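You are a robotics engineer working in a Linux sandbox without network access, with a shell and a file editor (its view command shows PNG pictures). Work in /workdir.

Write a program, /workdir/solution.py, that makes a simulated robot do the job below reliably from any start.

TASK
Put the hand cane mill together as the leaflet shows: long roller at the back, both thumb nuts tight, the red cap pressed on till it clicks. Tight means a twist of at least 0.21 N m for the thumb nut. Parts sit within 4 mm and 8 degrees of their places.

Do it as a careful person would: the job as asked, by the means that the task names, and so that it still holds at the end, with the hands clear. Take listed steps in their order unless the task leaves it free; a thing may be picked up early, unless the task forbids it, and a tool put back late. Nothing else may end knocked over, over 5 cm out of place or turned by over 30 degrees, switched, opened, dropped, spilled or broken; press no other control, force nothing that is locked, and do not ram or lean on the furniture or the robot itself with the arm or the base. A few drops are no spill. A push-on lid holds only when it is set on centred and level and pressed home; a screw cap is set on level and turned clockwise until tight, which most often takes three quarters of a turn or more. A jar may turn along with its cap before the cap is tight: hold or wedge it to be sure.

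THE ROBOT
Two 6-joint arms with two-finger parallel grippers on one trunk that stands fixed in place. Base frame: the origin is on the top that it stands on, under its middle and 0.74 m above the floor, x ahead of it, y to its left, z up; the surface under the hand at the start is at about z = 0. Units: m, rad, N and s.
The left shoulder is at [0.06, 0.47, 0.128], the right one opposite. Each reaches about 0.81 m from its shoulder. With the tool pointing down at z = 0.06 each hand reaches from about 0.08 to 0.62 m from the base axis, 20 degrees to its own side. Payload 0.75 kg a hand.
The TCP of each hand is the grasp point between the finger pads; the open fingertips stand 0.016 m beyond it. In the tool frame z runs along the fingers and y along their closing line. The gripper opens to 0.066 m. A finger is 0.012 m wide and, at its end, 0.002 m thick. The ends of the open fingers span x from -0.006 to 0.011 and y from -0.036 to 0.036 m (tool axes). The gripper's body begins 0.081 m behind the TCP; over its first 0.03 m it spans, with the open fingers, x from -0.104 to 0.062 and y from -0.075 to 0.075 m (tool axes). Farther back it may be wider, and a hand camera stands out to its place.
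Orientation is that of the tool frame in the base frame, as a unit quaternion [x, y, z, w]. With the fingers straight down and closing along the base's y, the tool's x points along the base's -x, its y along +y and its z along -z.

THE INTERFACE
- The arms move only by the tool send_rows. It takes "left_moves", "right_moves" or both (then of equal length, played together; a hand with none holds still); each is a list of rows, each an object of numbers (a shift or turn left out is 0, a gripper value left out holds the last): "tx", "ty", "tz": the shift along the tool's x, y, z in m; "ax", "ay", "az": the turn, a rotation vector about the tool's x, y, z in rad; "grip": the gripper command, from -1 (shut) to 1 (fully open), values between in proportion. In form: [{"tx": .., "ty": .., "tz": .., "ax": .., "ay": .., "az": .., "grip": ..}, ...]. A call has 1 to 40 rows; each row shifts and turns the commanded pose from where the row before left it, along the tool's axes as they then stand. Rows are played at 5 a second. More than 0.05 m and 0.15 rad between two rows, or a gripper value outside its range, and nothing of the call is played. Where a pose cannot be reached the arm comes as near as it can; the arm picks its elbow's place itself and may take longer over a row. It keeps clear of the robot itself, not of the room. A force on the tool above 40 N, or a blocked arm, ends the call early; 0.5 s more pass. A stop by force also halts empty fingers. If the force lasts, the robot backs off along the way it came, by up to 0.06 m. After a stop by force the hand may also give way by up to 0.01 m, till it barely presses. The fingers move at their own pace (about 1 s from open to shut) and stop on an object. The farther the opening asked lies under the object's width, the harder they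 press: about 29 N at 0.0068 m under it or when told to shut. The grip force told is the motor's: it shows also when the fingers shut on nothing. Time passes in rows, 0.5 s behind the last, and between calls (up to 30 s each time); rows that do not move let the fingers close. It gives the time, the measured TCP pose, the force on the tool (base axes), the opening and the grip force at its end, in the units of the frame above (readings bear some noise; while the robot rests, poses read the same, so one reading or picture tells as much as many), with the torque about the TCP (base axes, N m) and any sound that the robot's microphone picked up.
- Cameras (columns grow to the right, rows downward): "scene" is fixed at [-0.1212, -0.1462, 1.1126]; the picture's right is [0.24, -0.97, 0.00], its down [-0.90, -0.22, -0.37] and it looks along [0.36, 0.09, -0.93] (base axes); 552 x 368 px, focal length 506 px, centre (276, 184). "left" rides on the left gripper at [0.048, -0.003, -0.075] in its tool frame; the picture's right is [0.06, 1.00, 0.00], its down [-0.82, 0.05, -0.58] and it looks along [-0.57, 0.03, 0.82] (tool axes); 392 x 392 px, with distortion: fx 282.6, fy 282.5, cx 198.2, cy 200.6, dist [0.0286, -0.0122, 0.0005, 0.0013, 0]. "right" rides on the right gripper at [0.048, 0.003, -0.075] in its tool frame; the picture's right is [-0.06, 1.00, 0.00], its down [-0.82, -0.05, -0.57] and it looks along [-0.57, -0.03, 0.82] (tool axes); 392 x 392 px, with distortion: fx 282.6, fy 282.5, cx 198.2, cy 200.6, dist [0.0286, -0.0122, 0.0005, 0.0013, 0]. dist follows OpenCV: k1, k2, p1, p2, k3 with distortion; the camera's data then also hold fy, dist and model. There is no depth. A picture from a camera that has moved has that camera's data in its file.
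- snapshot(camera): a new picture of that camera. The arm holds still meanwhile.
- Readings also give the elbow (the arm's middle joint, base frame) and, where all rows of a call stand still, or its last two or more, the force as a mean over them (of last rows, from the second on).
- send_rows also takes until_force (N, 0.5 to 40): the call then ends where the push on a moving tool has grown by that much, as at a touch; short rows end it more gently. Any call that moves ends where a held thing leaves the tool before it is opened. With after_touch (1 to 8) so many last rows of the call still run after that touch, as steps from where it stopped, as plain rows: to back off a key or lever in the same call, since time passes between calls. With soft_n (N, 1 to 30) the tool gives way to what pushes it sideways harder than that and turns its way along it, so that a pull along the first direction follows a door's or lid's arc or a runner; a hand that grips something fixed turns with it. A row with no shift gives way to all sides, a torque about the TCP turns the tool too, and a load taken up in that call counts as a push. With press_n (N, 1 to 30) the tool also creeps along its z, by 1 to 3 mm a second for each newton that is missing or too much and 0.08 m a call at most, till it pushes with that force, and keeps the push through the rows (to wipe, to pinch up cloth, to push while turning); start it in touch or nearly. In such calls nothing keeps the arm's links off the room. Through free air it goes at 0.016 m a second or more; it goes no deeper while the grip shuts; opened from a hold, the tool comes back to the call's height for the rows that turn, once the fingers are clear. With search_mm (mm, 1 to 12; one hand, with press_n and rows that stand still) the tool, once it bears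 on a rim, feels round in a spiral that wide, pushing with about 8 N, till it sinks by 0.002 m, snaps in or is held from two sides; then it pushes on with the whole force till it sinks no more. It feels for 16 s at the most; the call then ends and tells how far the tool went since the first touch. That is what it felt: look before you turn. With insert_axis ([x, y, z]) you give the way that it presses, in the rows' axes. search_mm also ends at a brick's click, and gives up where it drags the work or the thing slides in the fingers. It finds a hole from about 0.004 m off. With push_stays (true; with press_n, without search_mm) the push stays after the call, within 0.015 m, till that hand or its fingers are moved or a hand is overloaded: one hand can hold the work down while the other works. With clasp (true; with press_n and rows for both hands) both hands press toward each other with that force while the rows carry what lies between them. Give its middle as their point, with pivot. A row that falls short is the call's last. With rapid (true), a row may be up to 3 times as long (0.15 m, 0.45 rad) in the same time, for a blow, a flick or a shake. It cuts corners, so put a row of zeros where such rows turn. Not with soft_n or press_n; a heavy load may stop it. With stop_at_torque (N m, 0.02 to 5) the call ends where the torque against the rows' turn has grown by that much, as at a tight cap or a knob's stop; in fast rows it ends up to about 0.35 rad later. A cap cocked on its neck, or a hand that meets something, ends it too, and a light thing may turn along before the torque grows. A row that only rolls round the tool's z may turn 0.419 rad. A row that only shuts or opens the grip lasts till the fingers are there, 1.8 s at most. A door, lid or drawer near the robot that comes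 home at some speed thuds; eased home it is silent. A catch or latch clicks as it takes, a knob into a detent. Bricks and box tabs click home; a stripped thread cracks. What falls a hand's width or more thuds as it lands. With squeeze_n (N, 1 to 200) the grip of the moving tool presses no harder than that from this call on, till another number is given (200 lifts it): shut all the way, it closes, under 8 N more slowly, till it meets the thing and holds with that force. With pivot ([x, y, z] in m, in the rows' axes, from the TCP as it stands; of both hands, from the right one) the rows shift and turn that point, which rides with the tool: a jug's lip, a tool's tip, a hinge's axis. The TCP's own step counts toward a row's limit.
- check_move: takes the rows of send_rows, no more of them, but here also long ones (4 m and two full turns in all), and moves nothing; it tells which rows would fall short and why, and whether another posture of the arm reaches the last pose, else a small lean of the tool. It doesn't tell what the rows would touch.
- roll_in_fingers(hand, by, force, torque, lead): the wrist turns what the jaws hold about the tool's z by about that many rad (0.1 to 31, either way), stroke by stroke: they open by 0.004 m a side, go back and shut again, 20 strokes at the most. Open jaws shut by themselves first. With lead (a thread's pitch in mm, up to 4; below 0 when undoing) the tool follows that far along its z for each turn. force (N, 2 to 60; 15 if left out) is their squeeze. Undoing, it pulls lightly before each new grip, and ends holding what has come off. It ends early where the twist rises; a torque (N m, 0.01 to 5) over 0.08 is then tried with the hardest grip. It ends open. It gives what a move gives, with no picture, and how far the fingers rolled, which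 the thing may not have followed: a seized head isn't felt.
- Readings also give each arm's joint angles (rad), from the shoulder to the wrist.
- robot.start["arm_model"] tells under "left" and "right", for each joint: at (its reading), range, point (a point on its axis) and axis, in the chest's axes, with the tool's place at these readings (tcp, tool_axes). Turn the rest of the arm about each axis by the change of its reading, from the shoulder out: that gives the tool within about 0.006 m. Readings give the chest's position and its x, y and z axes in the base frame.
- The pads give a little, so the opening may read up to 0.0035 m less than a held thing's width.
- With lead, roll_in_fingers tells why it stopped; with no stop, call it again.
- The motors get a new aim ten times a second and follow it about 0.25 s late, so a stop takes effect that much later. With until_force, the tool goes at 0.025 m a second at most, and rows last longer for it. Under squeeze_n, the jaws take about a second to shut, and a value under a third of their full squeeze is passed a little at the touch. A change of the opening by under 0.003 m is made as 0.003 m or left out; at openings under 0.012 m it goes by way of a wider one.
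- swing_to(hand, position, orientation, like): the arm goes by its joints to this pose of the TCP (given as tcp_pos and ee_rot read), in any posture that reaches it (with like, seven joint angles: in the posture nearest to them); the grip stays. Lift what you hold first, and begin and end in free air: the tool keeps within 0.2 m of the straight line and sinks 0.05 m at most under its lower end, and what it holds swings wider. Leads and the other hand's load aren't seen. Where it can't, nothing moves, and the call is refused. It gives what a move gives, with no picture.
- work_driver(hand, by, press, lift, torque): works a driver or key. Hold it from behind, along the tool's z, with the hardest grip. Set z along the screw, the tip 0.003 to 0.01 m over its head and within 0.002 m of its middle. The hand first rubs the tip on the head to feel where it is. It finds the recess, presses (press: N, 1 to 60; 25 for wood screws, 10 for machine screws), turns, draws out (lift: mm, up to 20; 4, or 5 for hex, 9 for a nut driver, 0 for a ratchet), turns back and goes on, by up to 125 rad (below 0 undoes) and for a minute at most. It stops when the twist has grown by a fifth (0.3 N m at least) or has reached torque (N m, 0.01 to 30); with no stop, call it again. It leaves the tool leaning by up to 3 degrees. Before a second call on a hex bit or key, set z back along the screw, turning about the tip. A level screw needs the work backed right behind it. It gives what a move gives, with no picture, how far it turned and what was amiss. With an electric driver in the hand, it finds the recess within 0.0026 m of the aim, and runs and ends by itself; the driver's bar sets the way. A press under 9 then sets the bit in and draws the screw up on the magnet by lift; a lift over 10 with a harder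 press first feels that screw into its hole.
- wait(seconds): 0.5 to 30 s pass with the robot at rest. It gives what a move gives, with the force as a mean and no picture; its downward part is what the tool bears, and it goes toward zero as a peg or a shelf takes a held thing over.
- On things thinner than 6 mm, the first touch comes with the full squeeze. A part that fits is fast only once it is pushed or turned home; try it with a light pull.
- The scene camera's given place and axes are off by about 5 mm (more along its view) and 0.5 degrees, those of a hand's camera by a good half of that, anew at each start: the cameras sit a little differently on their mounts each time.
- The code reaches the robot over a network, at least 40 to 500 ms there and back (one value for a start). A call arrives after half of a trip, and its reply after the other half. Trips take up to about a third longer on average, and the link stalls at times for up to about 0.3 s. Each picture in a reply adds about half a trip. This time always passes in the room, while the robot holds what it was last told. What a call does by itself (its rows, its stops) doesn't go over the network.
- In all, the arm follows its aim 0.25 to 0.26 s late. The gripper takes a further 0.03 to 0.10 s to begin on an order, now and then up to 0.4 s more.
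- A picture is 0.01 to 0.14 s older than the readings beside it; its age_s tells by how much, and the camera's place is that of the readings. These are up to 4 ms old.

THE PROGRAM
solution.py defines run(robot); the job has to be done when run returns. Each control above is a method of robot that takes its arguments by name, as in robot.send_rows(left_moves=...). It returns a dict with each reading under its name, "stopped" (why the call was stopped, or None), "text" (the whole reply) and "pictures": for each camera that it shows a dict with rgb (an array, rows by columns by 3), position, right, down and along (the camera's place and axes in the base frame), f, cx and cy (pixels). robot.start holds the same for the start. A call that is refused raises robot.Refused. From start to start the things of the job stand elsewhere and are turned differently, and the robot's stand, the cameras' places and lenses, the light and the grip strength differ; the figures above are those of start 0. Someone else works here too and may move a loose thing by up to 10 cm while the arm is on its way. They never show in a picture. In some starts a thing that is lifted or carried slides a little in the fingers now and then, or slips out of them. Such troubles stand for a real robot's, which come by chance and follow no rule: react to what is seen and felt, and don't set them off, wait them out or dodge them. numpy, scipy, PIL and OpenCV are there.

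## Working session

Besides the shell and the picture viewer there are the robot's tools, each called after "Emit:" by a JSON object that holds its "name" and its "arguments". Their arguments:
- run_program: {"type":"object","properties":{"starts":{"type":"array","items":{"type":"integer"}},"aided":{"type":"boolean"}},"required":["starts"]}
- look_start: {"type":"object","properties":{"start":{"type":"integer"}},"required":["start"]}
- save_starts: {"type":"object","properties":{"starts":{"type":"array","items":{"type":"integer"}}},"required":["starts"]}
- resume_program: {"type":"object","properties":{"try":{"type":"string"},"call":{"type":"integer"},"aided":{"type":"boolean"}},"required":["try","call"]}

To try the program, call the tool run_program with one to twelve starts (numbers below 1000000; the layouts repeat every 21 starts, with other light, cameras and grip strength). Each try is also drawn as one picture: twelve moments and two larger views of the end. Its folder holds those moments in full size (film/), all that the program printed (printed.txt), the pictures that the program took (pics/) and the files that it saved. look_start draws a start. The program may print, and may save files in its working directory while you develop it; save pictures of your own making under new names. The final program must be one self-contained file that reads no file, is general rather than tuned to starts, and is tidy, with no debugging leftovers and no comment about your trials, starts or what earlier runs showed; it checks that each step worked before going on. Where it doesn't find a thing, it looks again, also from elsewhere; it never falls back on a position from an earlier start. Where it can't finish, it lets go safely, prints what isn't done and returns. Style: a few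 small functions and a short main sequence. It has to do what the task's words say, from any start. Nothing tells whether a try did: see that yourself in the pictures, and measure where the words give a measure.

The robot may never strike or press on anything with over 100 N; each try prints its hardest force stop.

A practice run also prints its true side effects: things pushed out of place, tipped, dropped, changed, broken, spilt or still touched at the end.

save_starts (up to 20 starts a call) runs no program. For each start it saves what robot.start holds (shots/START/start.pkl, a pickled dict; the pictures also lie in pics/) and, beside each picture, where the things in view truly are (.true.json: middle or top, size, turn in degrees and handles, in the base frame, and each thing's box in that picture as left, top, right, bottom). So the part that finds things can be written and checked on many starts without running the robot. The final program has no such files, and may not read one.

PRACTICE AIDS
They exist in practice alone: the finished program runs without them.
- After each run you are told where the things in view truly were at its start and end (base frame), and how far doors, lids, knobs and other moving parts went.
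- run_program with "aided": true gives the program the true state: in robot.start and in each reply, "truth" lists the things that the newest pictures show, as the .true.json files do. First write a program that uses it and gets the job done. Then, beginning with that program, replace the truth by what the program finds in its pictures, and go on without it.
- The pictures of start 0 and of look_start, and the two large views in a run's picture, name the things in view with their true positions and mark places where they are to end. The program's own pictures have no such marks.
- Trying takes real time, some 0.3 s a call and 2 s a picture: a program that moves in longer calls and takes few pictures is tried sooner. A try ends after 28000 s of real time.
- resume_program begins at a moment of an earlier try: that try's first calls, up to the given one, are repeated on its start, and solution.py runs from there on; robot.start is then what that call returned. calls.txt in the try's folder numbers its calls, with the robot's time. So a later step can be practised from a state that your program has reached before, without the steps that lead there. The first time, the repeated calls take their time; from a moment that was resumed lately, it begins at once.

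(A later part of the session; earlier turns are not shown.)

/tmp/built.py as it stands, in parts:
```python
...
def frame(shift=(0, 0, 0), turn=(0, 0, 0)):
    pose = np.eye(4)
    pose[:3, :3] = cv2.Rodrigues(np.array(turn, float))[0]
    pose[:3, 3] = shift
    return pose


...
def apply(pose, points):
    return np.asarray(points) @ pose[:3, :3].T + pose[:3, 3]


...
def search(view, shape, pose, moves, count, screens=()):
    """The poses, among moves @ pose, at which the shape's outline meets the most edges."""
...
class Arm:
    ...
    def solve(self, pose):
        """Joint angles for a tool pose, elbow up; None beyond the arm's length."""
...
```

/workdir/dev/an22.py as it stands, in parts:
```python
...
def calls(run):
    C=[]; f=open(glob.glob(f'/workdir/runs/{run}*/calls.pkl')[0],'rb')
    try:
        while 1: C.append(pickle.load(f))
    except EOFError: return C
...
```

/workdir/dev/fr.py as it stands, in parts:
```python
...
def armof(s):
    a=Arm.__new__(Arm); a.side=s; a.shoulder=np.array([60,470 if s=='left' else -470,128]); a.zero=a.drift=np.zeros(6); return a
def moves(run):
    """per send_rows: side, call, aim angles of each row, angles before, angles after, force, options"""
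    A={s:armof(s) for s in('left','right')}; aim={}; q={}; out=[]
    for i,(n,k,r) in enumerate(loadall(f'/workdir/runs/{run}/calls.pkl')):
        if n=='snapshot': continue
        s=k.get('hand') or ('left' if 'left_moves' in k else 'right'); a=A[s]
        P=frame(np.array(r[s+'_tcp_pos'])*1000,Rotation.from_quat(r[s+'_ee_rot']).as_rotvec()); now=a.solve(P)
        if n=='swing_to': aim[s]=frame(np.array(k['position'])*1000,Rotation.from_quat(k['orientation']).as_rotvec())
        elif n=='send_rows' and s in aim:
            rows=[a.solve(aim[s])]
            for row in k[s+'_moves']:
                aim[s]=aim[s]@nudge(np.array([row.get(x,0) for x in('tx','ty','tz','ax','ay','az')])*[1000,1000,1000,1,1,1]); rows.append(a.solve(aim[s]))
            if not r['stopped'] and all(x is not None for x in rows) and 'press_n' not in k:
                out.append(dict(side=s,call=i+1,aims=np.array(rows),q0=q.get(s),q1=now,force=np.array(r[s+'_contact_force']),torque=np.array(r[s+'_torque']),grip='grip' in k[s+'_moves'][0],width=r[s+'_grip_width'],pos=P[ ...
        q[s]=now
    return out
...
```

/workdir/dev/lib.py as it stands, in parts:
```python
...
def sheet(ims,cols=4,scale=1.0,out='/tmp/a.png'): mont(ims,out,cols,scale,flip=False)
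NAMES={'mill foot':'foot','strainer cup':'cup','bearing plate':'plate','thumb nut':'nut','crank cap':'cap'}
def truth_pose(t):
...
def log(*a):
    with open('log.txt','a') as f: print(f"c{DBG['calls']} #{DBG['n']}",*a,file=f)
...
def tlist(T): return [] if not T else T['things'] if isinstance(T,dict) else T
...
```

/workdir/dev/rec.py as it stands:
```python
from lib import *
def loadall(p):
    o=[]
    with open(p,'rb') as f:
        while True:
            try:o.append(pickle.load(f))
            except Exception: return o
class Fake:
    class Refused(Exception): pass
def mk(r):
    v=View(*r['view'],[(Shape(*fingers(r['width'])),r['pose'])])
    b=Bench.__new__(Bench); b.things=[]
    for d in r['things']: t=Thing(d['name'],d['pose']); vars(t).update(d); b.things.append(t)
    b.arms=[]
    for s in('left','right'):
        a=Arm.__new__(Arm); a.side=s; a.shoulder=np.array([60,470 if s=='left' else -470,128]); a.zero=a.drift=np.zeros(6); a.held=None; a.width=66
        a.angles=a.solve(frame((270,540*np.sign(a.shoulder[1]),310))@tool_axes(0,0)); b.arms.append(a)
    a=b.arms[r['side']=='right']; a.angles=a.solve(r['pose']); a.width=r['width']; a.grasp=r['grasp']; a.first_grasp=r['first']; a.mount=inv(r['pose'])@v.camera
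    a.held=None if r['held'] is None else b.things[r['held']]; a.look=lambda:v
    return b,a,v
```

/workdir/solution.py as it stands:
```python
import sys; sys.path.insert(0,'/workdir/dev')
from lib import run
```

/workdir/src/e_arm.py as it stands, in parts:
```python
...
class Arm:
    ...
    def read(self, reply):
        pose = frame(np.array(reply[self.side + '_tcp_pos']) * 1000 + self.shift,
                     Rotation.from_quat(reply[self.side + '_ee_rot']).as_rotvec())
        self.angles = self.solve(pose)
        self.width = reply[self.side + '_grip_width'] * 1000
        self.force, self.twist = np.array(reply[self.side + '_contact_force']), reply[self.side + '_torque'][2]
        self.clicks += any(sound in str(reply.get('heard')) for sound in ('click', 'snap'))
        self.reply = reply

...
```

View /tmp/a.png

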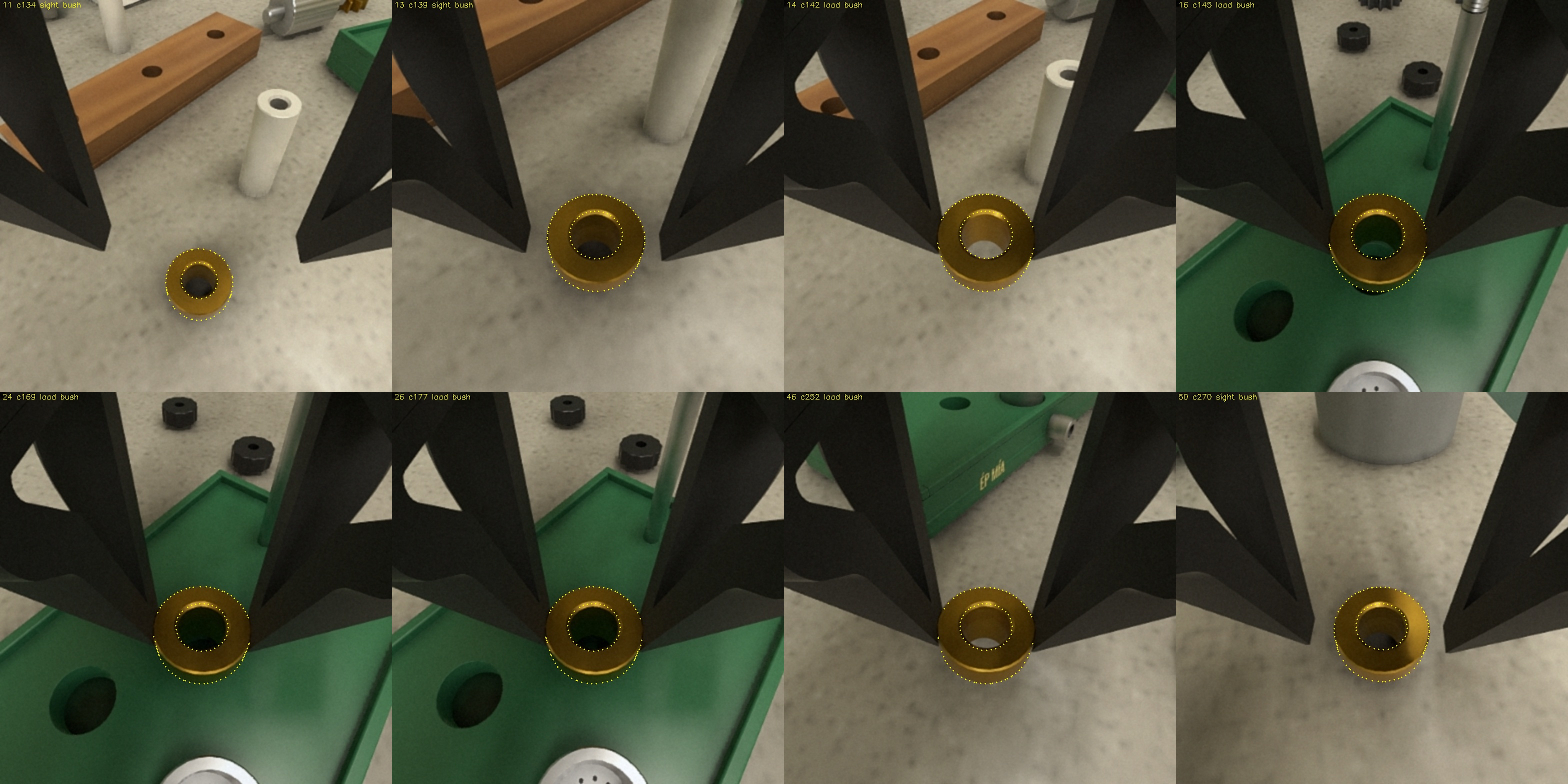

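```bash
cd /workdir/dev; cat > cmp.py <<'E'
"""cmp.py run from to name : log lines with the true pose of the nearest thing of that name, in foot axes"""
from rec import *
import re
run,a,b,name=sys.argv[1],int(sys.argv[2]),int(sys.argv[3]),sys.argv[4]; pat=sys.argv[5] if len(sys.argv)>5 else 'SEEN|down|over|TROUBLE|ROBOT|alt|MILL|LOAD|RESULT'
C=loadall(f'/workdir/runs/{run}/calls.pkl'); foot=None; T={}
for i,(n,k,r) in enumerate(C):
    L=tlist(r.get('truth'))
    foot=next((x for x in L if x['name']=='mill foot'),foot)
    s=k.get('hand') or k.get('camera') or ('left' if 'left_moves' in k else 'right')
    if foot and a<=i+1<=b and s!='scene':
        F=truth_pose(foot)[1]; tcp=np.array(r[s+'_tcp_pos'])*1000 if s+'_tcp_pos' in r else tcp
        c=[x for x in L if NAMES.get(x['name'],x['name'])==name]
        if c:
            x=min(c,key=lambda x:norm(np.array(x['centre'])*1000-tcp)); p=apply(inv(F),np.array(x['centre'])*1000)
            T[i+1]=f"T[{p[0]:.1f} {p[1]:.1f} {p[2]:.0f}] y{(x['yaw']-foot['yaw'])%360:.0f} t{x['tilt']}"
for l in open(f'/workdir/runs/{run}/log.txt'):
    m=re.match(r'c(\d+) ',l)
    if m and a<=int(m[1])<=b and re.search(pat,l):
        l=re.sub(r'(\.\d)\d\b',r'\1',re.sub(r' +',' ',l.strip()).replace('[ ','[').replace(' ]',']'))
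        print(l[:170],T.get(int(m[1]),'') if re.search('SEEN|down|RESULT|SIGHT',l) else '')
E
export OMP_NUM_THREADS=1; python3 cmp.py 032_start26 143 215 bush 'SEEN|down|over|ROBOT'
```

```text
c145 #16 SEEN [-1.8 0.0 26.8 -0.2 0.0 -0.0] T[39.2 -1.9 54] y17 t0
c146 #16 over [0. 0. 17.5] [0.2 0.2 17.0 0.1 0.0 0.0] 
c147 #16 down 14.8 [-0.0 0.6 14.8 0.3 0.1 0.0] [-1.1 1.9 0.7] T[38.8 -1.0 42] y17 t0
c148 #16 down 12.6 [-0.0 -0.0 15.2 0.1 0.1 -0.3] [-0.1 0.3 -2.6] T[39.8 -0.7 43] y16 t0
c149 #18 SEEN [-0.1 -0.3 14.8 -0.1 -0.2 -0.4] T[39.8 -0.7 43] y16 t0
c151 #18 over [0.0 0.1 18.4] [-1.3 0.7 16.1 0.2 0.2 -0.1] 
c152 #18 over [0.0 0.1 18.4] [0.0 0.3 19.8 -0.1 -0.1 0.1] 
c153 #18 down 15.5 [0.1 0.8 13.2 0.1 0.0 0.1] [-0.7 3.5 4.2] T[38.5 -0.0 41] y17 t0
c154 #18 down 13.3 [0.9 0.4 13.2 -0.2 0.0 -0.0] [2. -8. -1.1] T[39.1 1.2 41] y17 t0
c155 #18 down 11.1 [1.1 0.3 13.6 -0.1 -0.1 -0.0] [0.7 0. -1.1] T[39.1 1.2 42] y17 t0
c156 #20 SEEN [1.2 0.5 13.7 -0.0 0.0 0.1] T[39.1 1.2 42] y17 t0
c158 #20 over [-0.2 -0.4 17.2] [1.6 -0.8 17.4 -0.2 -0.2 -0.0] 
c159 #20 over [-0.2 -0.4 17.2] [-0.1 -0.2 17.8 -0.0 0.1 -0.0] 
c160 #20 down 15.5 [-0.3 -0.6 18.4 -0.0 0.0 -0.0] [-0.5 -1.1 -2.3] T[39.8 -0.7 46] y17 t1
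c161 #22 SEEN [-0.4 -0.4 18.3 -0.0 -0.1 -0.2] T[39.8 -0.7 46] y17 t1
c163 #22 over [0.3 0.8 21.9] [2.1 -1.0 24.7 -0.1 -0.3 0.0] 
c164 #22 over [0.3 0.8 21.9] [1.4 0.3 23.9 -0.0 -0.1 -0.] 
c165 #22 over [0.3 0.8 21.9] [1.0 0.9 22.5 -0.0 -0.0 0.0] 
c166 #22 down 15.5 [0.3 1.8 14.0 0.2 0.1 0.0] [0. -0.7 1.4] T[37.6 -0.4 42] y17 t1
c167 #22 down 13.3 [0.6 1.5 13.2 0.1 0.0 0.0] [-1.2 3.3 6.9] T[38.2 0.9 41] y17 t1
c168 #22 down 11.1 [1.8 0.8 13.0 -0.0 -0.1 0.0] [0.3 -0.3 8.1] T[39.1 1.2 41] y18 t3
c169 #24 SEEN [1.6 0.4 12.5 -0.2 -0.1 0.0] T[39.1 1.2 41] y18 t3
c171 #24 over [-1.2 -0. 16.1] [-0.4 0.0 15.9 0.1 -0.0 -0.] 
c172 #24 over [-1.2 -0. 16.1] [-1.8 0.6 14.3 0.1 0.1 0.0] 
c173 #24 over [-1.2 -0. 16.1] [-2.2 0.0 15.6 -0.0 0.2 0.0] 
c174 #24 down 13.4 [-2.0 0.1 14.6 0.0 0.0 0.1] [1.9 -6. -1.3] T[38.2 -2.2 43] y18 t3
c175 #24 down 11.2 [-1.9 0.4 12.6 0.0 0.0 -0.1] [0. 2.4 7.] T[38.2 -2.2 41] y18 t3
c176 #24 down 9.0 [-1.8 0.1 12.6 -0.1 -0.0 -0.2] [-0.1 1.4 9.2] T[38.2 -2.2 41] y18 t3
c177 #26 SEEN [-1.6 0.1 12.7 -0.0 -0.0 -0.2] T[38.2 -2.2 41] y18 t3
c179 #26 over [0.5 -0.5 16.2] [1.3 -1.1 16.5 -0.2 0.0 -0.0] 
c180 #26 over [0.5 -0.5 16.2] [-0.9 0.7 14.7 0.2 0.4 0.1] 
c181 #26 over [0.5 -0.5 16.2] [2.5 -2.4 18.8 -0.5 -0.4 -0.0] 
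c182 #26 down 15.5 [3.0 -2.4 14.6 0.3 0.1 -0.0] [-1.6 7.9 -2.] T[42.0 2.2 43] y18 t4
c183 #26 down 13.3 [2.6 -2.4 14.0 0.2 0.2 -0.0] [2.3 -9. -1.] T[42.3 1.3 42] y18 t4
c184 #26 down 11.1 [2.4 -2.4 13.5 0.1 0.0 -0.0] [2.8 -8.9 0.9] T[42.3 1.3 42] y18 t3
c185 #28 SEEN [2.3 -2.3 13.6 0.1 0.1 -0.1] T[42.3 1.3 42] y18 t3
c187 #28 over [-0.5 1.2 17.1] [-1.3 1.5 15.8 0.2 0.2 -0.1] 
c188 #28 over [-0.5 1.2 17.1] [-1.4 1.6 16.1 0.2 0.2 -0.1] 
c189 #28 over [-0.5 1.2 17.1] [-0.9 1.5 16.6 0.1 0.2 -0.1] 
c190 #28 down 14.4 [-0.7 2. 15.0 -0.0 -0.2 0.3] [3.1 -9.2 -1.8] T[36.6 -0.7 43] y18 t3
c191 #28 down 12.2 [0.9 0.0 12.8 -0.1 -0.3 0.3] [-2.6 6.9 -1.] T[39.4 0.3 41] y18 t3
c192 #28 down 10.0 [-0.1 0.4 12.7 -0.3 -0.3 0.2] [2.7 -9.5 -0.5] T[38.5 -0.0 41] y18 t3
c193 #30 SEEN [-0.0 0.7 12.6 -0.3 -0.2 0.3] T[38.8 -1.0 41] y18 t3
c195 #30 over [-1. -0.8 16.2] [-0.5 -2.5 18.3 -0.2 -0.3 0.0] 
c196 #30 over [-1. -0.8 16.2] [-2.4 -0.1 14.5 0.2 0.2 0.0] 
c197 #30 over [-1. -0.8 16.2] [-1.3 -1.1 15.6 0.1 0.2 -0.0] 
c198 #30 down 13.4 [-1.6 -0. 13.8 0.1 0.3 0.2] [1.3 -6.4 -1.6] T[39.2 -1.9 42] y18 t4
c199 #30 down 11.2 [-0.7 -0.7 13.0 -0.1 -0.0 0.3] [2.8 -9.1 -0.5] T[40.1 -1.6 41] y18 t3
c200 #30 down 9.0 [-0.4 -0.3 12.8 -0.0 -0.2 -0.1] [-0.3 1. 8.5] T[40.1 -1.6 41] y18 t3
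c201 #32 SEEN [-0.3 -0.7 12.6 0.0 -0.1 -0.1] T[39.8 -0.7 41] y18 t3
c203 #32 over [0.8 0.5 16.2] [1.9 0.1 18.1 -0.2 -0.2 -0.2] 
c204 #32 over [0.8 0.5 16.2] [1.9 -0.0 19.4 -0.1 -0.2 0.1] 
c205 #32 over [0.8 0.5 16.2] [1.1 1.1 14.4 0.0 0.0 0.0] 
c206 #32 down 12.2 [1.0 0.9 12.8 0.0 0.0 0.0] [0. 0.2 1.9] T[38.2 0.9 41] y18 t3
c207 #32 down 10.0 [1.6 0.2 12.1 -0.1 -0.2 0.0] [1.1 -5.8 10.1] T[38.2 0.9 41] y19 t5
c208 #34 SEEN [1.4 0.8 12.1 0.9 0.8 0.0] T[38.2 0.9 41] y19 t5
c210 #34 over [-1.9 0.8 16.1] [-1.4 2.1 14.4 0.2 0.1 0.2] 
c211 #34 over [-1.9 0.8 16.1] [-2.2 2.0 15.6 -0.0 -0.2 0.1] 
c212 #34 over [-1.9 0.8 16.1] [-3.8 0.5 15.2 -0.1 0.3 -0.1] 
c213 #34 down 13.0 [-3.6 2.0 12.5 0.3 0.2 -0.0] [0.2 1.5 6.1] T[36.6 -3.8 41] y19 t4
c214 #34 down 10.8 [-3.0 1.1 12.6 0.0 -0.0 -0.0] [1.5 -3. 10.6] T[37.6 -3.5 41] y19 t4
c215 #36 SEEN [-3.1 0.9 12.7 -0.0 0.0 0.0] T[37.6 -3.5 41] y19 t4
```

```bash
cd /workdir; grep -l search_mm runs/*/calls.txt runs/*/solution.py dev/*.py 2>/dev/null | tr '\n' ' '; cd dev; export OMP_NUM_THREADS=1; cat > jt.py <<'E'
from fr import *
M=moves(sys.argv[1]); a,b=int(sys.argv[2]),int(sys.argv[3])
for m in M:
    if a<=m['call']<=b:
        da=(m['aims'][-1]-m['aims'][0])*1000; dq=(m['q1']-m['q0'])*1000; e=(m['aims'][-1]-m['q1']-m['arm'].lag(m['q1'],0))*1000
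        print(m['call'],len(m['aims'])-1,'|'.join(f'{x:6.1f}{y:6.1f}{z:6.1f}' for x,y,z in zip(da[[0,1,2,4,5]],dq[[0,1,2,4,5]],e[[0,1,2,4,5]])),f"{m['force'][2]:5.1f}")
E
python3 jt.py 032_start26 144 206
```

```text
144 23 -160.4-160.5  -0.2| 236.4 256.9 -12.2|  64.5  71.5  -4.2|-328.6-334.2   3.4| -30.6 -30.1  -0.3  -1.0
146 6   -0.0   1.2  -1.3|  42.2  16.6  13.6|  12.2   3.4   4.5| -21.1 -16.1  -1.6|  -0.0  -0.5   0.2   1.7
147 4    0.0  -0.7  -0.6|  -0.0   4.0   9.6|   6.0   0.3  10.2|  -8.0  -0.1  -9.5|   0.0  -1.1   1.3   0.7
148 5    0.0   0.3  -1.0| -29.3  -1.0 -18.7|   4.2   0.3  14.2|  -6.0  -2.1 -13.4|   4.5   8.0  -2.2  -2.6
150 4    0.0  -0.9  -0.1|  -1.7  -0.4 -20.0| -32.5 -18.3  -0.0|  30.2  14.7   2.1|  -0.0  -2.5   0.3  -4.6
151 4    5.6   1.7   3.8|  36.3   4.1  12.2|   7.7   7.4   0.2|   7.7   4.2   5.6|  -3.7  -1.7  -1.6   1.6
152 3    0.4   1.3   3.0| -33.5  -7.6 -13.8| -15.9   1.0 -16.6|   0.0  -3.4   9.1|  -0.4  -2.7   0.6  -4.0
153 4   -0.0   0.5   2.5|  35.8   9.7  12.4|  20.3   4.9  -1.2| -16.8  -9.0   1.2|   5.0  -0.2   5.9   4.2
154 3   -0.0   2.5  -0.0| -30.7  -0.7 -17.6|   4.3   1.1   1.9|  -6.0  -4.5  -0.3|  -0.0   6.0  -0.1  -1.1
155 4   -4.3  -1.6  -2.7|   0.0  -1.0 -16.7|   4.2   0.5   5.6|  -6.0  -1.2  -5.1|  -4.0  -2.4  -1.8  -1.1
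157 4   -0.0  -0.3  -2.4|  -2.9  -1.2 -18.3| -26.6 -21.7   0.7|  21.2  14.2   1.8|  -0.0  -2.5   0.8  -3.4
158 5   -2.3  -0.6  -4.0|  -0.8  -1.7 -17.4|  16.1  14.2   2.5|  -7.9  -9.7   3.6|   5.2   6.4  -0.4  -1.3
159 4   -1.0  -1.3  -3.7|  -0.3  -0.8 -16.9|   0.8   0.2   3.0|   9.5   7.8   5.3|  -5.6  -0.9  -5.1  -2.0
160 4   -0.1  -1.3  -2.5|   0.0  -0.9 -16.0|   5.5  -0.3   8.8| -14.1  -0.2  -8.6|  -0.9  -1.5  -4.5  -2.3
162 4   -0.0  -0.8  -1.7|  -3.6  -1.0 -18.6| -28.7 -21.9   2.0|  25.6  15.6   1.5|  -0.0  -0.4  -4.1  -3.5
163 5    7.3   3.1   2.6|   0.4   1.7 -19.9|  14.0  -1.2  17.2|  -5.2   2.5  -6.1|   0.0  -2.6  -1.6  -2.0
164 5    0.4   1.3   1.7|  -1.2  -2.0 -19.2|   6.1   6.3  16.9|  -2.3  -0.1  -8.3|   5.2   2.9   0.7  -0.5
165 4    0.0   0.8   0.9|  -0.4  -0.6 -19.0|   3.6   5.8  14.6|  -2.2  -3.8  -6.8|   0.0   0.8  -0.1  -0.6
166 6    0.0  -0.1   1.0|  38.8   7.2  12.7|  11.1  15.9   9.8| -17.1 -17.4  -6.5|   0.0  -1.1   1.0   1.4
167 3    0.0   0.1   0.9|   1.8  -0.4  14.9|   4.3   3.4  10.7|  -6.0  -5.8  -6.7|   1.1  -0.1   2.2   6.9
168 4   -0.0   0.2   0.7|   1.8   1.6  15.1|   4.2  -2.3  17.2|  -6.0  -3.6  -9.1|   0.0  -0.1   2.3   8.1
170 4   -0.0  -1.1   1.8| -36.6  -0.6 -20.9| -26.1 -17.9   9.1|  20.9  20.1  -8.3|  -0.0   0.0   2.2  -2.9
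171 5   -8.2  -3.5  -2.8|  -1.8  -1.2 -21.5|  18.0   9.9  17.2|  -3.9  -4.6  -7.6|  -9.8  -4.6  -3.0  -3.0
172 4   -0.0   0.0  -2.8|  -1.1  -1.5 -21.1|   1.7   8.2  10.7|  -0.8  -3.6  -4.8|   0.0   0.2  -3.2  -0.5
173 3   -0.0   0.6  -3.4|  -0.5  -1.6 -20.0| -16.1  -1.3  -4.2|   8.3   1.7   1.8|  -0.0   1.5  -4.7  -4.5
174 5   -1.2  -1.3  -3.3|  -0.7  -0.6 -20.2|  24.5   4.2  16.2| -17.7  -5.2 -10.8|  -1.1  -5.0  -0.7  -1.3
175 5    0.0   0.2  -3.5|  34.2   0.8  13.2|   4.2   5.3  15.1|  -6.0  -6.2 -10.5|   4.0   5.5  -2.2   7.0
176 5    0.0  -0.0  -3.5|   1.9  -1.6  16.7|   4.1   2.9  16.3|  -5.9  -4.1 -12.3|  -4.0   1.5  -7.7   9.2
178 4    0.0  -0.3  -3.2| -39.7   0.6 -23.6| -25.7 -17.4   8.0|  23.7  14.0  -2.6|   0.0  -8.8   1.1  -1.7
179 5    7.8   4.6   0.0|  41.7   8.0  10.2| -17.0 -11.3   2.3|   8.3   4.9   0.8|   6.9  10.4  -2.3  -1.7
180 4   -5.3  -1.5  -3.9| -33.3  -1.6 -21.6|  16.6   9.2   9.7|  -0.0   2.2  -1.5|  -5.3  -4.7  -2.9  -1.1
181 4   -0.0   0.0  -3.9|  -0.2  -2.5 -19.4| -16.3  -9.8   3.2|  -8.0  -7.8  -1.6|   4.6   2.7  -0.9  -1.9
182 6    0.0  -0.5  -3.4|  46.1  23.4   3.5| -18.7 -28.1  12.5|  17.5  22.9  -7.1|   0.0  -0.2  -0.7  -2.0
183 6   -0.0   0.6  -4.0| -31.0  -0.6 -26.9|  19.0   3.0  28.5| -13.7  -2.2 -18.5|   0.0   0.9  -1.6  -1.0
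184 6    0.0  -0.7  -3.3|   1.7  -4.6 -20.7|   4.3  10.0  22.9|  -6.0  -9.7 -14.8|  -4.2  -1.2  -4.6   0.9
186 4    0.0  -0.8  -2.5|  -2.5   0.3 -23.5| -30.2 -22.6  15.3|  27.9  23.8 -10.8|   0.0  -2.3  -2.4  -3.7
187 13    5.0   0.7   1.8| -22.5 -23.0 -23.4|  56.3  56.5  15.0| -28.9 -32.3  -7.4|  -0.0   1.6  -4.0  -0.8
188 3    0.3   0.0   2.0|  -1.2  -0.7 -23.9|   0.2   0.2  15.0|  -1.2   0.5  -9.1|  -1.2   0.1  -5.3  -2.2
189 3    0.3   1.2   1.2|  -0.9   0.1 -24.9|   0.0  -2.0  17.0|  -1.4   0.5 -11.0|  -0.4   1.5  -7.1  -2.6
190 5   -0.0  -0.8   1.9|  -0.8  -6.7 -19.0|   9.2  17.3   9.0| -10.8 -17.7  -4.2|  -1.1  -9.3   1.1  -1.8
191 4   -0.0  -0.1   2.0|  34.2   9.8   5.5| -10.4 -10.5   9.0|  -6.0  -2.2  -8.0|   4.0  -0.1   5.2  -1.0
192 5   -0.0   0.3   1.7| -30.6  -6.9 -18.2|  18.7  13.2  14.6|  -6.0  -8.9  -5.0|  -0.0   3.2   1.9  -0.5
194 4   -0.0  -0.4   2.1|  -8.2  -1.7 -24.7| -21.4 -14.3   7.4|  14.0  12.9  -3.9|   0.0  -0.1   2.1  -3.4
195 6   -8.6  -5.7  -0.8|  42.1   5.8  11.6| -17.6 -12.5   2.3|  15.7   9.7   2.1|  -0.5  -0.9   2.4  -0.4
196 4    5.6   1.3   3.5|   1.1   3.8   8.9|  15.4   6.2  11.6|   1.2   4.2  -1.0|   1.6   1.5   2.6   1.0
197 3    0.4   0.8   3.1|  -0.0   4.3   4.7| -16.2 -11.6   7.0|  -0.0   5.9  -6.9|   1.0   4.2  -0.6  -1.1
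198 6    0.0   1.7   1.4| -30.8  -1.3 -24.8|  23.4   8.5  21.8| -16.0  -5.7 -17.3|  -5.5  -3.9  -2.2  -1.6
199 5   -5.4  -0.8  -3.2|   0.0  -3.2 -21.6|   4.2   8.4  17.6|  -6.0 -13.8  -9.4|  -0.0  -3.3   1.1  -0.5
200 4    0.0  -0.3  -2.9|  36.1  -0.3  14.8|   4.1   0.9  20.7|  -6.0  -1.1 -14.3|   4.0   8.0  -2.8   8.5
202 4    0.0  -1.2  -1.7| -40.5  -3.0 -22.7| -25.3  -7.4   2.9|  23.8   9.0   0.5|   0.0  -2.5  -0.3  -4.2
203 4   10.1   6.1   2.4|   0.0  -1.7 -21.0|  -1.7  -2.6   3.7|   2.1   1.2   1.4|   4.7   8.4  -4.0  -1.3
204 3   -0.0  -0.1   2.4|  33.4  -0.0  12.4|   0.0  -4.4   8.1|   0.7   4.6  -2.5|  -5.7  -5.9  -3.8   1.7
205 4    0.0   0.7   1.8|   1.1   5.0   8.6|  15.1   8.0  15.2|  -8.8  -5.9  -5.4|   4.6   2.0  -1.2   1.9
206 4    0.0  -0.4   2.2|   0.0   1.5   7.0|   8.4   2.6  21.0| -10.5  -4.1 -11.8|   1.0  -0.6   0.4   1.9
```

```bash
cd /workdir/dev; export OMP_NUM_THREADS=1; cat > jt2.py <<'E'
from fr import *
run,a,b,s=sys.argv[1],int(sys.argv[2]),int(sys.argv[3]),sys.argv[4]
C=loadall(f'/workdir/runs/{run}/calls.pkl'); M={m['call']:m for m in moves(run)}; A=armof(s)
for i in range(a,b+1):
    n,k,r=C[i-1]
    if s+'_tcp_pos' not in r: print(i,n,list(r)); continue
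    P=frame(np.array(r[s+'_tcp_pos'])*1000,Rotation.from_quat(r[s+'_ee_rot']).as_rotvec()); q=A.solve(P)*1000; J=np.array(r[s+'_joint angles'])*1000
    print(i,n[:4],round(r['time_s'],1),'J',J[[0,1,3,4,5,6]].round().astype(int),'q',q.round().astype(int),'aim',(M[i]['aims'][-1]*1000).round().astype(int) if i in M else '',r[s+'_contact_force'])
E
python3 jt2.py 032_start26 178 206 left
```

```text
178 send 472.9 J [1332  716 1037  -52 1419  108] q [-1331   713  1039    52  1418  -109] aim [-1334   666  1040    49  1416  -108] [1.6, -6.1, -1.7]
179 send 474.5 J [1326  724 1025  -44 1426   99] q [-1327   721  1028    45  1423   -99] aim [-1327   708  1023    43  1424  -101] [-2.0, 6.9, -1.7]
180 send 476.0 J [1328  723 1033  -47 1428  101] q [-1328   720  1037    47  1426  -103] aim [-1332   674  1040    49  1424  -106] [3.5, -9.9, -1.1]
181 send 477.5 J [1328  721 1023  -49 1419   98] q [-1328   717  1027    49  1418  -101] aim [-1332   674  1024    50  1416  -102] [2.0, -7.2, -1.9]
182 send 479.3 J [1328  744  997  -51 1442   99] q [-1329   740   999    52  1441  -101] aim [-1332   720  1005    51  1434  -102] [-1.6, 7.9, -2.0]
183 send 481.2 J [1328  742 1002  -49 1438   99] q [-1328   740  1002    49  1438  -100] aim [-1332   689  1024    46  1420  -102] [2.3, -9.0, -1.0]
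184 send 483.1 J [1328  737 1011  -49 1428  101] q [-1329   735  1012    50  1429  -101] aim [-1332   691  1028    46  1414  -106] [2.8, -8.9, 0.9]
185 snapshot ['stopped', 'text', 'taken', 'truth']
186 send 484.9 J [1328  737  990  -47 1452  101] q [-1329   736   990    48  1453  -103] aim [-1332   688   998    46  1442  -106] [-0.5, -0.3, -3.7]
187 send 488.1 J [1328  716 1044  -51 1422  101] q [-1329   713  1046    50  1420  -102] aim [-1327   666  1054    51  1413  -106] [2.5, -10.2, -0.8]
188 send 489.4 J [1328  714 1044  -51 1421  101] q [-1329   712  1046    50  1421  -102] aim [-1327   665  1054    51  1412  -107] [3.0, -10.1, -2.2]
189 send 490.6 J [1328  714 1044  -51 1422  101] q [-1327   712  1044    49  1421  -100] aim [-1326   664  1054    51  1410  -107] [0.2, -2.6, -2.6]
190 send 492.3 J [1328  709 1059  -52 1405  108] q [-1328   706  1062    52  1404  -110] aim [-1326   663  1064    51  1400  -108] [3.1, -9.2, -1.8]
191 send 493.8 J [1328  717 1051  -51 1401  106] q [-1328   715  1051    52  1401  -110] aim [-1326   697  1053    46  1394  -104] [-2.6, 6.9, -1.0]
192 send 495.5 J [1328  710 1063  -49 1393  106] q [-1328   708  1064    49  1392  -106] aim [-1326   667  1072    46  1388  -104] [2.7, -9.5, -0.5]
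193 snapshot ['stopped', 'text', 'taken', 'truth']
194 send 497.2 J [1328  710 1047  -51 1407  106] q [-1328   707  1050    52  1405  -107] aim [-1326   659  1051    46  1402  -104] [1.0, -0.5, -3.4]
195 send 499.1 J [1333  714 1038  -51 1414  105] q [-1334   712  1038    52  1415  -107] aim [-1335   701  1033    46  1417  -105] [-1.4, 5.9, -0.4]
196 send 500.6 J [1333  719 1040  -51 1421  103] q [-1333   716  1044    50  1419  -106] aim [-1329   702  1048    46  1418  -103] [-0.7, -1.1, 1.0]
197 send 501.8 J [1332  724 1028  -51 1426  101] q [-1332   721  1032    49  1425  -102] aim [-1329   702  1032    46  1418  -102] [-1.0, 5.6, -1.1]
198 send 503.7 J [1330  723 1037  -49 1422  105] q [-1330   719  1041    47  1420  -106] aim [-1329   671  1056    46  1402  -108] [1.3, -6.4, -1.6]
199 send 505.4 J [1332  719 1045  -51 1407  108] q [-1331   716  1049    50  1406  -109] aim [-1334   671  1060    50  1396  -108] [2.8, -9.1, -0.5]
200 send 506.8 J [1332  719 1045  -52 1407   99] q [-1331   716  1050    52  1405  -101] aim [-1334   707  1064    50  1391  -104] [-0.3, 1.0, 8.5]
201 snapshot ['stopped', 'text', 'taken', 'truth']
202 send 508.6 J [1333  716 1040  -54 1414  103] q [-1333   713  1043    54  1414  -104] aim [-1334   667  1039    50  1414  -104] [1.1, -1.3, -4.2]
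203 send 510.1 J [1326  714 1038  -51 1415   94] q [-1326   711  1040    51  1415   -95] aim [-1324   667  1037    45  1416   -99] [2.1, -5.8, -1.3]
204 send 511.3 J [1326  714 1033  -51 1421   98] q [-1327   711  1036    51  1420  -101] aim [-1324   700  1037    45  1417  -105] [-0.7, 1.6, 1.7]
205 send 512.8 J [1326  717 1044  -51 1414   99] q [-1326   716  1044    50  1414   -99] aim [-1324   701  1052    45  1408  -100] [-0.2, -0.8, 1.9]
206 send 514.3 J [1326  719 1047  -51 1407   99] q [-1326   718  1046    50  1409  -100] aim [-1324   701  1060    45  1398   -99] [0.0, 0.2, 1.9]
```

```bash
cd /workdir/dev; export OMP_NUM_THREADS=1; cat > grips.py <<'E'
"""per grip: lean, width, true offset of the thing in the tool, tilt history, outcome"""
from rec import *
import re
name=sys.argv[1]
for d in sorted(glob.glob(f'/workdir/runs/{sys.argv[2]}_start*')):
    C=None; cur=None
    for l in open(d+'/log.txt'):
        w=l.split(); 
        if len(w)<3 or w[0][0]!='c': continue
        c=int(w[0][1:])
        if w[2]=='PLAN': cur=dict(lean=re.search(r'lean (\S+)',l)[1],side=re.search('left|right',l)[0][0],W=[],c=c,n=0,looks=[],miss='') if l.split('PLAN ')[1].startswith(name) else None
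        elif cur is None: continue
        elif w[2]=='miss': cur['miss']=np.array(re.search(r'\[(.*)\]',l)[1].split(),float)[[0,2]].round(1)
        elif w[2]=='LOAD': cur['W'].append(float(w[-1])); cur['looks'].append(c)
        elif w[2] in('IN','TROUBLE'):
            C=C or loadall(d+'/calls.pkl'); tl=[]
            for k in cur['looks']:
                r=C[k-1][2]; tcp=np.array(C[k-2][2][('left' if cur['side']=='l' else 'right')+'_tcp_pos'])
                x=[x for x in tlist(r.get('truth')) if NAMES.get(x['name'],x['name'])==name]
                tl.append(min(x,key=lambda x:norm(x['centre']-tcp))['tilt'] if x else -1)
            print(d[-2:],cur['c'],cur['side'],'lean',cur['lean'],cur['miss'],'w',cur['W'][:1],cur['W'][-1:],'tilt',*tl,'->',' '.join(w[3:])[-22:]); cur=None
E
python3 grips.py bush 032
```

```text
21 128 r lean 0 [ 0.7 -0.6] w [30.7] [30.2] tilt 1 0 2 7 6 8 2 4 3 5 4 4 4 4 4 4 -> he bush does not go in
21 254 r lean 0 [ 0.2 -1. ] w [30.2] [30.2] tilt 0 1 3 -> bush pecks 1
21 279 r lean 12 [ 0.1 -0.5] w [30.2] [30.2] tilt 0 1 0 0 -> bush pecks 2
21 316 l lean 12 [0.6 0.1] w [31.1] [30.9] tilt 0 1 1 -> too far in the fingers
21 372 l lean 12 [0.4 0.4] w [] [] tilt -> left arm stopped short
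21 405 l lean 12 [ 0.1 -0.2] w [30.9] [30.7] tilt 0 1 1 1 2 2 2 1 3 2 1 3 2 2 2 2 -> he bush does not go in
21 532 l lean 12 [-0.7 -0.5] w [30.7] [30.4] tilt 0 1 1 8 5 -> too far in the fingers
21 583 l lean 12 [-0.2 -0.4] w [30.4] [30.4] tilt 0 1 0 2 -> bush pecks 2
22 130 r lean 0 [-0.1  0.2] w [30.4] [30.3] tilt 0 1 4 6 7 7 2 2 3 3 6 4 4 -> too far in the fingers
22 236 r lean 0 [ 0.6 -0.8] w [31.1] [31.1] tilt 0 0 0 -> bush pecks 1
22 263 l lean 12  w [] [] tilt -> not where it should be
22 286 r lean 0 [-0.2 -0.5] w [31.1] [31.1] tilt 0 1 0 -> bush pecks 1
22 317 l lean 12 [-0.  -0.6] w [30.8] [30.7] tilt 0 1 0 -> bush pecks 1
24 131 l lean 0 [-0.5  0.4] w [31.1] [31.1] tilt 0 0 0 0 -> bush pecks 2
24 166 l lean 0 [-0.8 -0.7] w [31.1] [31.1] tilt 0 1 0 0 -> bush pecks 2
24 202 l lean 12 [-0.3 -0.2] w [31.1] [31.1] tilt 0 0 0 -> bush pecks 1
25 174 l lean 0 [0.8 1.1] w [30.8] [30.6] tilt 0 0 1 1 0 -> bush pecks 3
25 219 l lean 12  w [] [] tilt -> not where it should be
25 241 l lean 12 [0.3 1.2] w [30.8] [30.4] tilt 0 1 3 7 6 6 2 1 0 1 4 4 2 2 1 3 -> he bush does not go in
25 368 r lean 0 [ 0.2 -0.7] w [31.2] [31.2] tilt 0 0 4 4 4 4 0 -> bush pecks 5
25 428 l lean 24 [0.8 0.2] w [30.4] [30.4] tilt 0 0 16 15 15 16 17 17 17 18 18 22 22 25 26 25 -> he bush does not go in
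25 589 l lean 12 [1.  0.5] w [31.2] [31.2] tilt 0 1 1 4 4 2 1 0 1 10 2 1 1 1 4 3 -> he bush does not go in
25 728 r lean 0 [1.2 0.2] w [31.2] [31.2] tilt 0 1 1 0 -> bush pecks 2
26 131 l lean 0 [ 0.2 -0.9] w [30.4] [30.0] tilt 0 0 0 0 1 3 3 3 3 3 5 4 4 4 3 5 -> he bush does not go in
26 262 l lean 0 [-0.   0.6] w [31.2] [31.2] tilt 1 0 0 0 -> bush pecks 2
26 297 l lean 0 [ 0.6 -0.1] w [30.0] [30.0] tilt 0 0 1 1 -> bush pecks 2
26 333 l lean 12 [ 0.7 -0.2] w [30.8] [30.4] tilt 0 1 1 7 0 -> bush pecks 3
27 132 l lean 0 [0.1 0.3] w [31.1] [31.1] tilt 0 1 0 -> bush pecks 1
27 158 l lean 12 [-0.8 -2.4] w [30.8] [30.8] tilt 0 1 1 0 -> bush pecks 2
27 193 l lean 12 [-0.5 -0.2] w [30.4] [30.4] tilt 0 0 0 -> bush pecks 1
28 126 l lean 0 [0.4 0.3] w [31.0] [31.0] tilt 0 0 0 -> bush pecks 1
28 153 l lean 0 [0.7 0.7] w [31.0] [31.0] tilt 0 0 0 -> bush pecks 1
28 179 l lean 12 [0.5 0.2] w [30.6] [30.2] tilt 0 0 2 6 11 3 10 2 -> too far in the fingers
28 257 r lean 24 [-0.  -0.2] w [31.0] [30.6] tilt 0 1 1 1 1 0 1 3 4 10 2 7 2 1 3 3 -> he bush does not go in
28 401 l lean 0 [0.2 0.9] w [31.0] [31.0] tilt 0 0 0 -> bush pecks 1
29 145 r lean 0 [1.8 1.2] w [30.9] [30.9] tilt 0 1 0 -> bush pecks 1
29 177 l lean 12 [0.7 0.4] w [30.9] [30.3] tilt 0 0 3 8 5 3 4 3 4 4 -> too far in the fingers
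29 270 l lean 12 [ 0.2 -0.9] w [30.9] [30.9] tilt 0 0 1 0 1 0 1 1 3 2 0 2 1 1 2 1 -> he bush does not go in
29 407 r lean 0 [0.4 1. ] w [30.3] [30.3] tilt 0 1 2 0 -> bush pecks 2
29 443 l lean 12 [-0.2 -0.8] w [30.3] [30.3] tilt 0 2 1 -> bush pecks 1
30 125 l lean 0 [-0.5  0.3] w [30.3] [30.3] tilt 1 1 0 -> bush pecks 1
30 154 r lean 0 [-0.7 -0.2] w [30.3] [30.3] tilt 0 1 0 -> bush pecks 1
30 180 l lean 12 [0.2 0.5] w [30.9] [30.3] tilt 0 1 0 1 0 0 1 1 5 13 2 2 1 3 -> too far in the fingers
30 301 r lean 0 [-0.3  0.6] w [30.9] [30.9] tilt 0 0 0 0 -> bush pecks 2
31 127 l lean 0 [-0.3 -0.4] w [30.8] [30.4] tilt 0 2 9 7 7 16 5 9 2 3 2 2 2 2 3 4 -> he bush does not go in
31 265 l lean 0 [ 0.4 -0.1] w [30.8] [30.4] tilt 0 1 2 1 0 4 3 3 7 7 7 7 7 -> bush pecks 11
31 356 l lean 0 [-1.2 -0.4] w [31.1] [31.1] tilt 0 0 0 -> bush pecks 1
31 381 l lean 12 [-0.8 -0.2] w [30.4] [30.4] tilt 0 0 8 6 3 3 4 5 4 3 0 -> too far in the fingers
31 476 l lean 12 [-0.3  0.5] w [30.4] [30.4] tilt 0 1 1 -> bush pecks 1
32 186 l lean 12 [-1.2 -0. ] w [30.4] [30.4] tilt 0 -> left arm stopped short
32 223 r lean 0 [0.3 0. ] w [30.4] [30.4] tilt 0 1 0 -> bush pecks 1
32 250 l lean 24 [-0.3  0.6] w [] [] tilt -> left arm stopped short
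32 286 l lean 36 [-0.3  0.3] w [31.2] [30.4] tilt 0 0 4 7 7 6 8 10 22 21 22 23 23 23 24 24 -> he bush does not go in
32 442 l lean 24 [1.7 0.4] w [31.2] [30.8] tilt 1 2 0 -> bush pecks 1
32 501 r lean 12 [-0.4 -0.1] w [30.8] [30.8] tilt 0 0 1 0 -> bush pecks 2
```

```bash
cd /workdir/dev; export OMP_NUM_THREADS=1; python3 cmp.py 032_start29 282 392 bush 'SEEN|MILL|ROBOT' | cut -c1-110; python3 cmp.py 032_start21 415 520 bush 'SEEN|ROBOT' | cut -c1-110
```

```text
c286 #54 MILL 0.8 486 [-0.3 -0.2 0.0 -0.0 0.1 0.] 
c286 #55 SEEN [1.3 0.9 27.3 -0.1 -0.0 0.2] T[-41.1 2.1 55] y127 t0
c292 #56 MILL 0.8 443 [-0.1 0.1 0.0 -0.0 -0.0 -0.0] 
c292 #57 SEEN [0.1 -1.4 13.8 -0.4 -0.0 0.1] T[-39.3 -0.1 41] y126 t1
c298 #58 MILL 0.8 458 [0.1 -0.2 0.0 -0.0 0.1 -0.0] 
c298 #59 SEEN [1.5 -1.5 13.9 -0.0 -0.1 -0.0] T[-38.1 1.7 41] y126 t0
c304 #60 MILL 0.8 456 [0.0 0.3 -0.0 0.0 -0.1 0.1] 
c304 #61 SEEN [1.6 -1.0 13.6 -0.0 -0.2 0.1] T[-39.1 1.8 41] y127 t1
c312 #62 MILL 0.8 456 [0.0 -0.2 0.0 0.1 0.0 0.0] 
c312 #63 SEEN [1.2 -0.9 13.6 -0.7 -0.0 0.1] T[-39.2 0.8 41] y127 t0
c319 #64 MILL 0.7 456 [-0.2 0.2 0.0 -0.0 0.0 -0.1] 
c319 #65 SEEN [-0.8 -2.3 13.4 -0.7 -0.6 0.1] T[-38.5 -1.3 41] y127 t1
c327 #66 MILL 0.8 442 [0.0 -0.1 -0.2 -0.0 -0.0 0.0] 
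c327 #67 SEEN [0.4 0.1 13.2 -0.2 -0.0 0.0] T[-41.2 1.1 41] y126 t1
c335 #68 MILL 0.8 442 [0.1 -0.1 0.1 -0. 0.1 0.0] 
c335 #69 SEEN [0.6 2.8 12.7 0.4 0.0 0.2] T[-43.2 1.3 41] y126 t3
c341 #70 MILL 0.8 477 [-0.0 0.2 0.1 -0.0 -0.1 -0.0] 
c341 #71 SEEN [-1.0 -3.0 18.6 -0.1 -0.1 -0.1] T[-38.5 -1.3 47] y126 t2
c350 #72 MILL 0.8 459 [-0.0 -0.2 -0.1 0. -0.0 0.0] 
c350 #73 SEEN [3.4 -3.5 13.2 -1.7 -0.4 0.3] T[-38.0 2.7 41] y126 t0
c358 #74 MILL 0.8 457 [-0.0 0.1 -0.0 -0.1 0.0 -0.0] 
c358 #75 SEEN [-1.9 2.3 13.2 -0.0 0.0 0.0] T[-43.6 -1.6 41] y126 t2
c366 #76 MILL 0.8 469 [0.1 0.1 0.0 0.1 -0.0 -0.0] 
c366 #77 SEEN [-0.7 -3.0 13.6 0.0 0.1 -0.2] T[-37.5 -1.4 41] y126 t1
c373 #78 MILL 0.8 434 [0.1 -0.1 -0.1 -0.0 0.0 0.] 
c373 #79 SEEN [0.0 0.9 13.1 -1.3 -0.4 -0.3] T[-42.3 0.2 41] y126 t1
c381 #80 MILL 0.7 457 [-0.2 -0.2 0.0 -0. -0.0 -0.0] 
c381 #81 SEEN [-1.8 -1.3 13.3 -0.1 -0.0 0.0] T[-39.6 -2.1 41] y126 t2
c389 #82 MILL 0.8 457 [0.1 0.2 0.2 0.0 0.0 0.0] 
c389 #83 SEEN [2.7 -1.4 13.3 -0.6 -0.1 -0.0] T[-39.0 2.8 41] y126 t1
c420 #97 SEEN [1. -2.9 25.5 0.5 0.2 0.7] T[-42.8 2.4 54] y270 t1
c427 #99 SEEN [-1.6 3.2 13.3 0.2 0.3 -0.1] T[-37.7 -2.7 42] y270 t1
c435 #101 SEEN [0.4 -2.0 13.3 0.0 0.4 -0.0] T[-41.0 1.0 41] y270 t1
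c441 #103 SEEN [-0.2 -1.0 13. 0.2 0.1 0.1] T[-41.0 1.0 41] y270 t2
c448 #105 SEEN [-0.8 1.5 13.4 -0.0 0.1 0.1] T[-39.5 -1.3 42] y270 t2
c452 #107 SEEN [-0.9 -1.2 17.6 -0.1 0.2 -0.1] T[-40.1 0.8 46] y269 t2
c461 #109 SEEN [0.4 -1.2 12.8 0.2 1.0 0.2] T[-41.0 1.0 41] y270 t1
c469 #111 SEEN [0.6 0.5 13.9 -0.2 -0.8 -0.0] T[-40.4 -1.2 42] y269 t3
c476 #113 SEEN [-1.8 -0.4 16.4 -0.1 -0.7 0.1] T[-39.1 0.6 45] y269 t2
c483 #115 SEEN [0.0 0.9 12.9 0.2 1.2 -0.3] T[-40.4 -1.2 41] y268 t1
c491 #117 SEEN [1.5 0.8 13.2 -0.0 -0.1 -0.2] T[-41.6 -1.9 41] y268 t3
c497 #119 SEEN [-2.5 -2.0 13.8 0.0 -0.1 0.2] T[-38.7 2.6 42] y268 t2
c503 #121 SEEN [1.1 2.7 13.0 0.4 1.2 -0.3] T[-40.8 -3.1 41] y268 t2
c509 #123 SEEN [-2.6 -1.3 13.4 0.2 0.0 0.1] T[-38.9 1.6 42] y268 t2
c515 #125 SEEN [1.7 -0.3 12.3 0.3 1.5 -0.1] T[-42.4 -0.8 41] y268 t2
```

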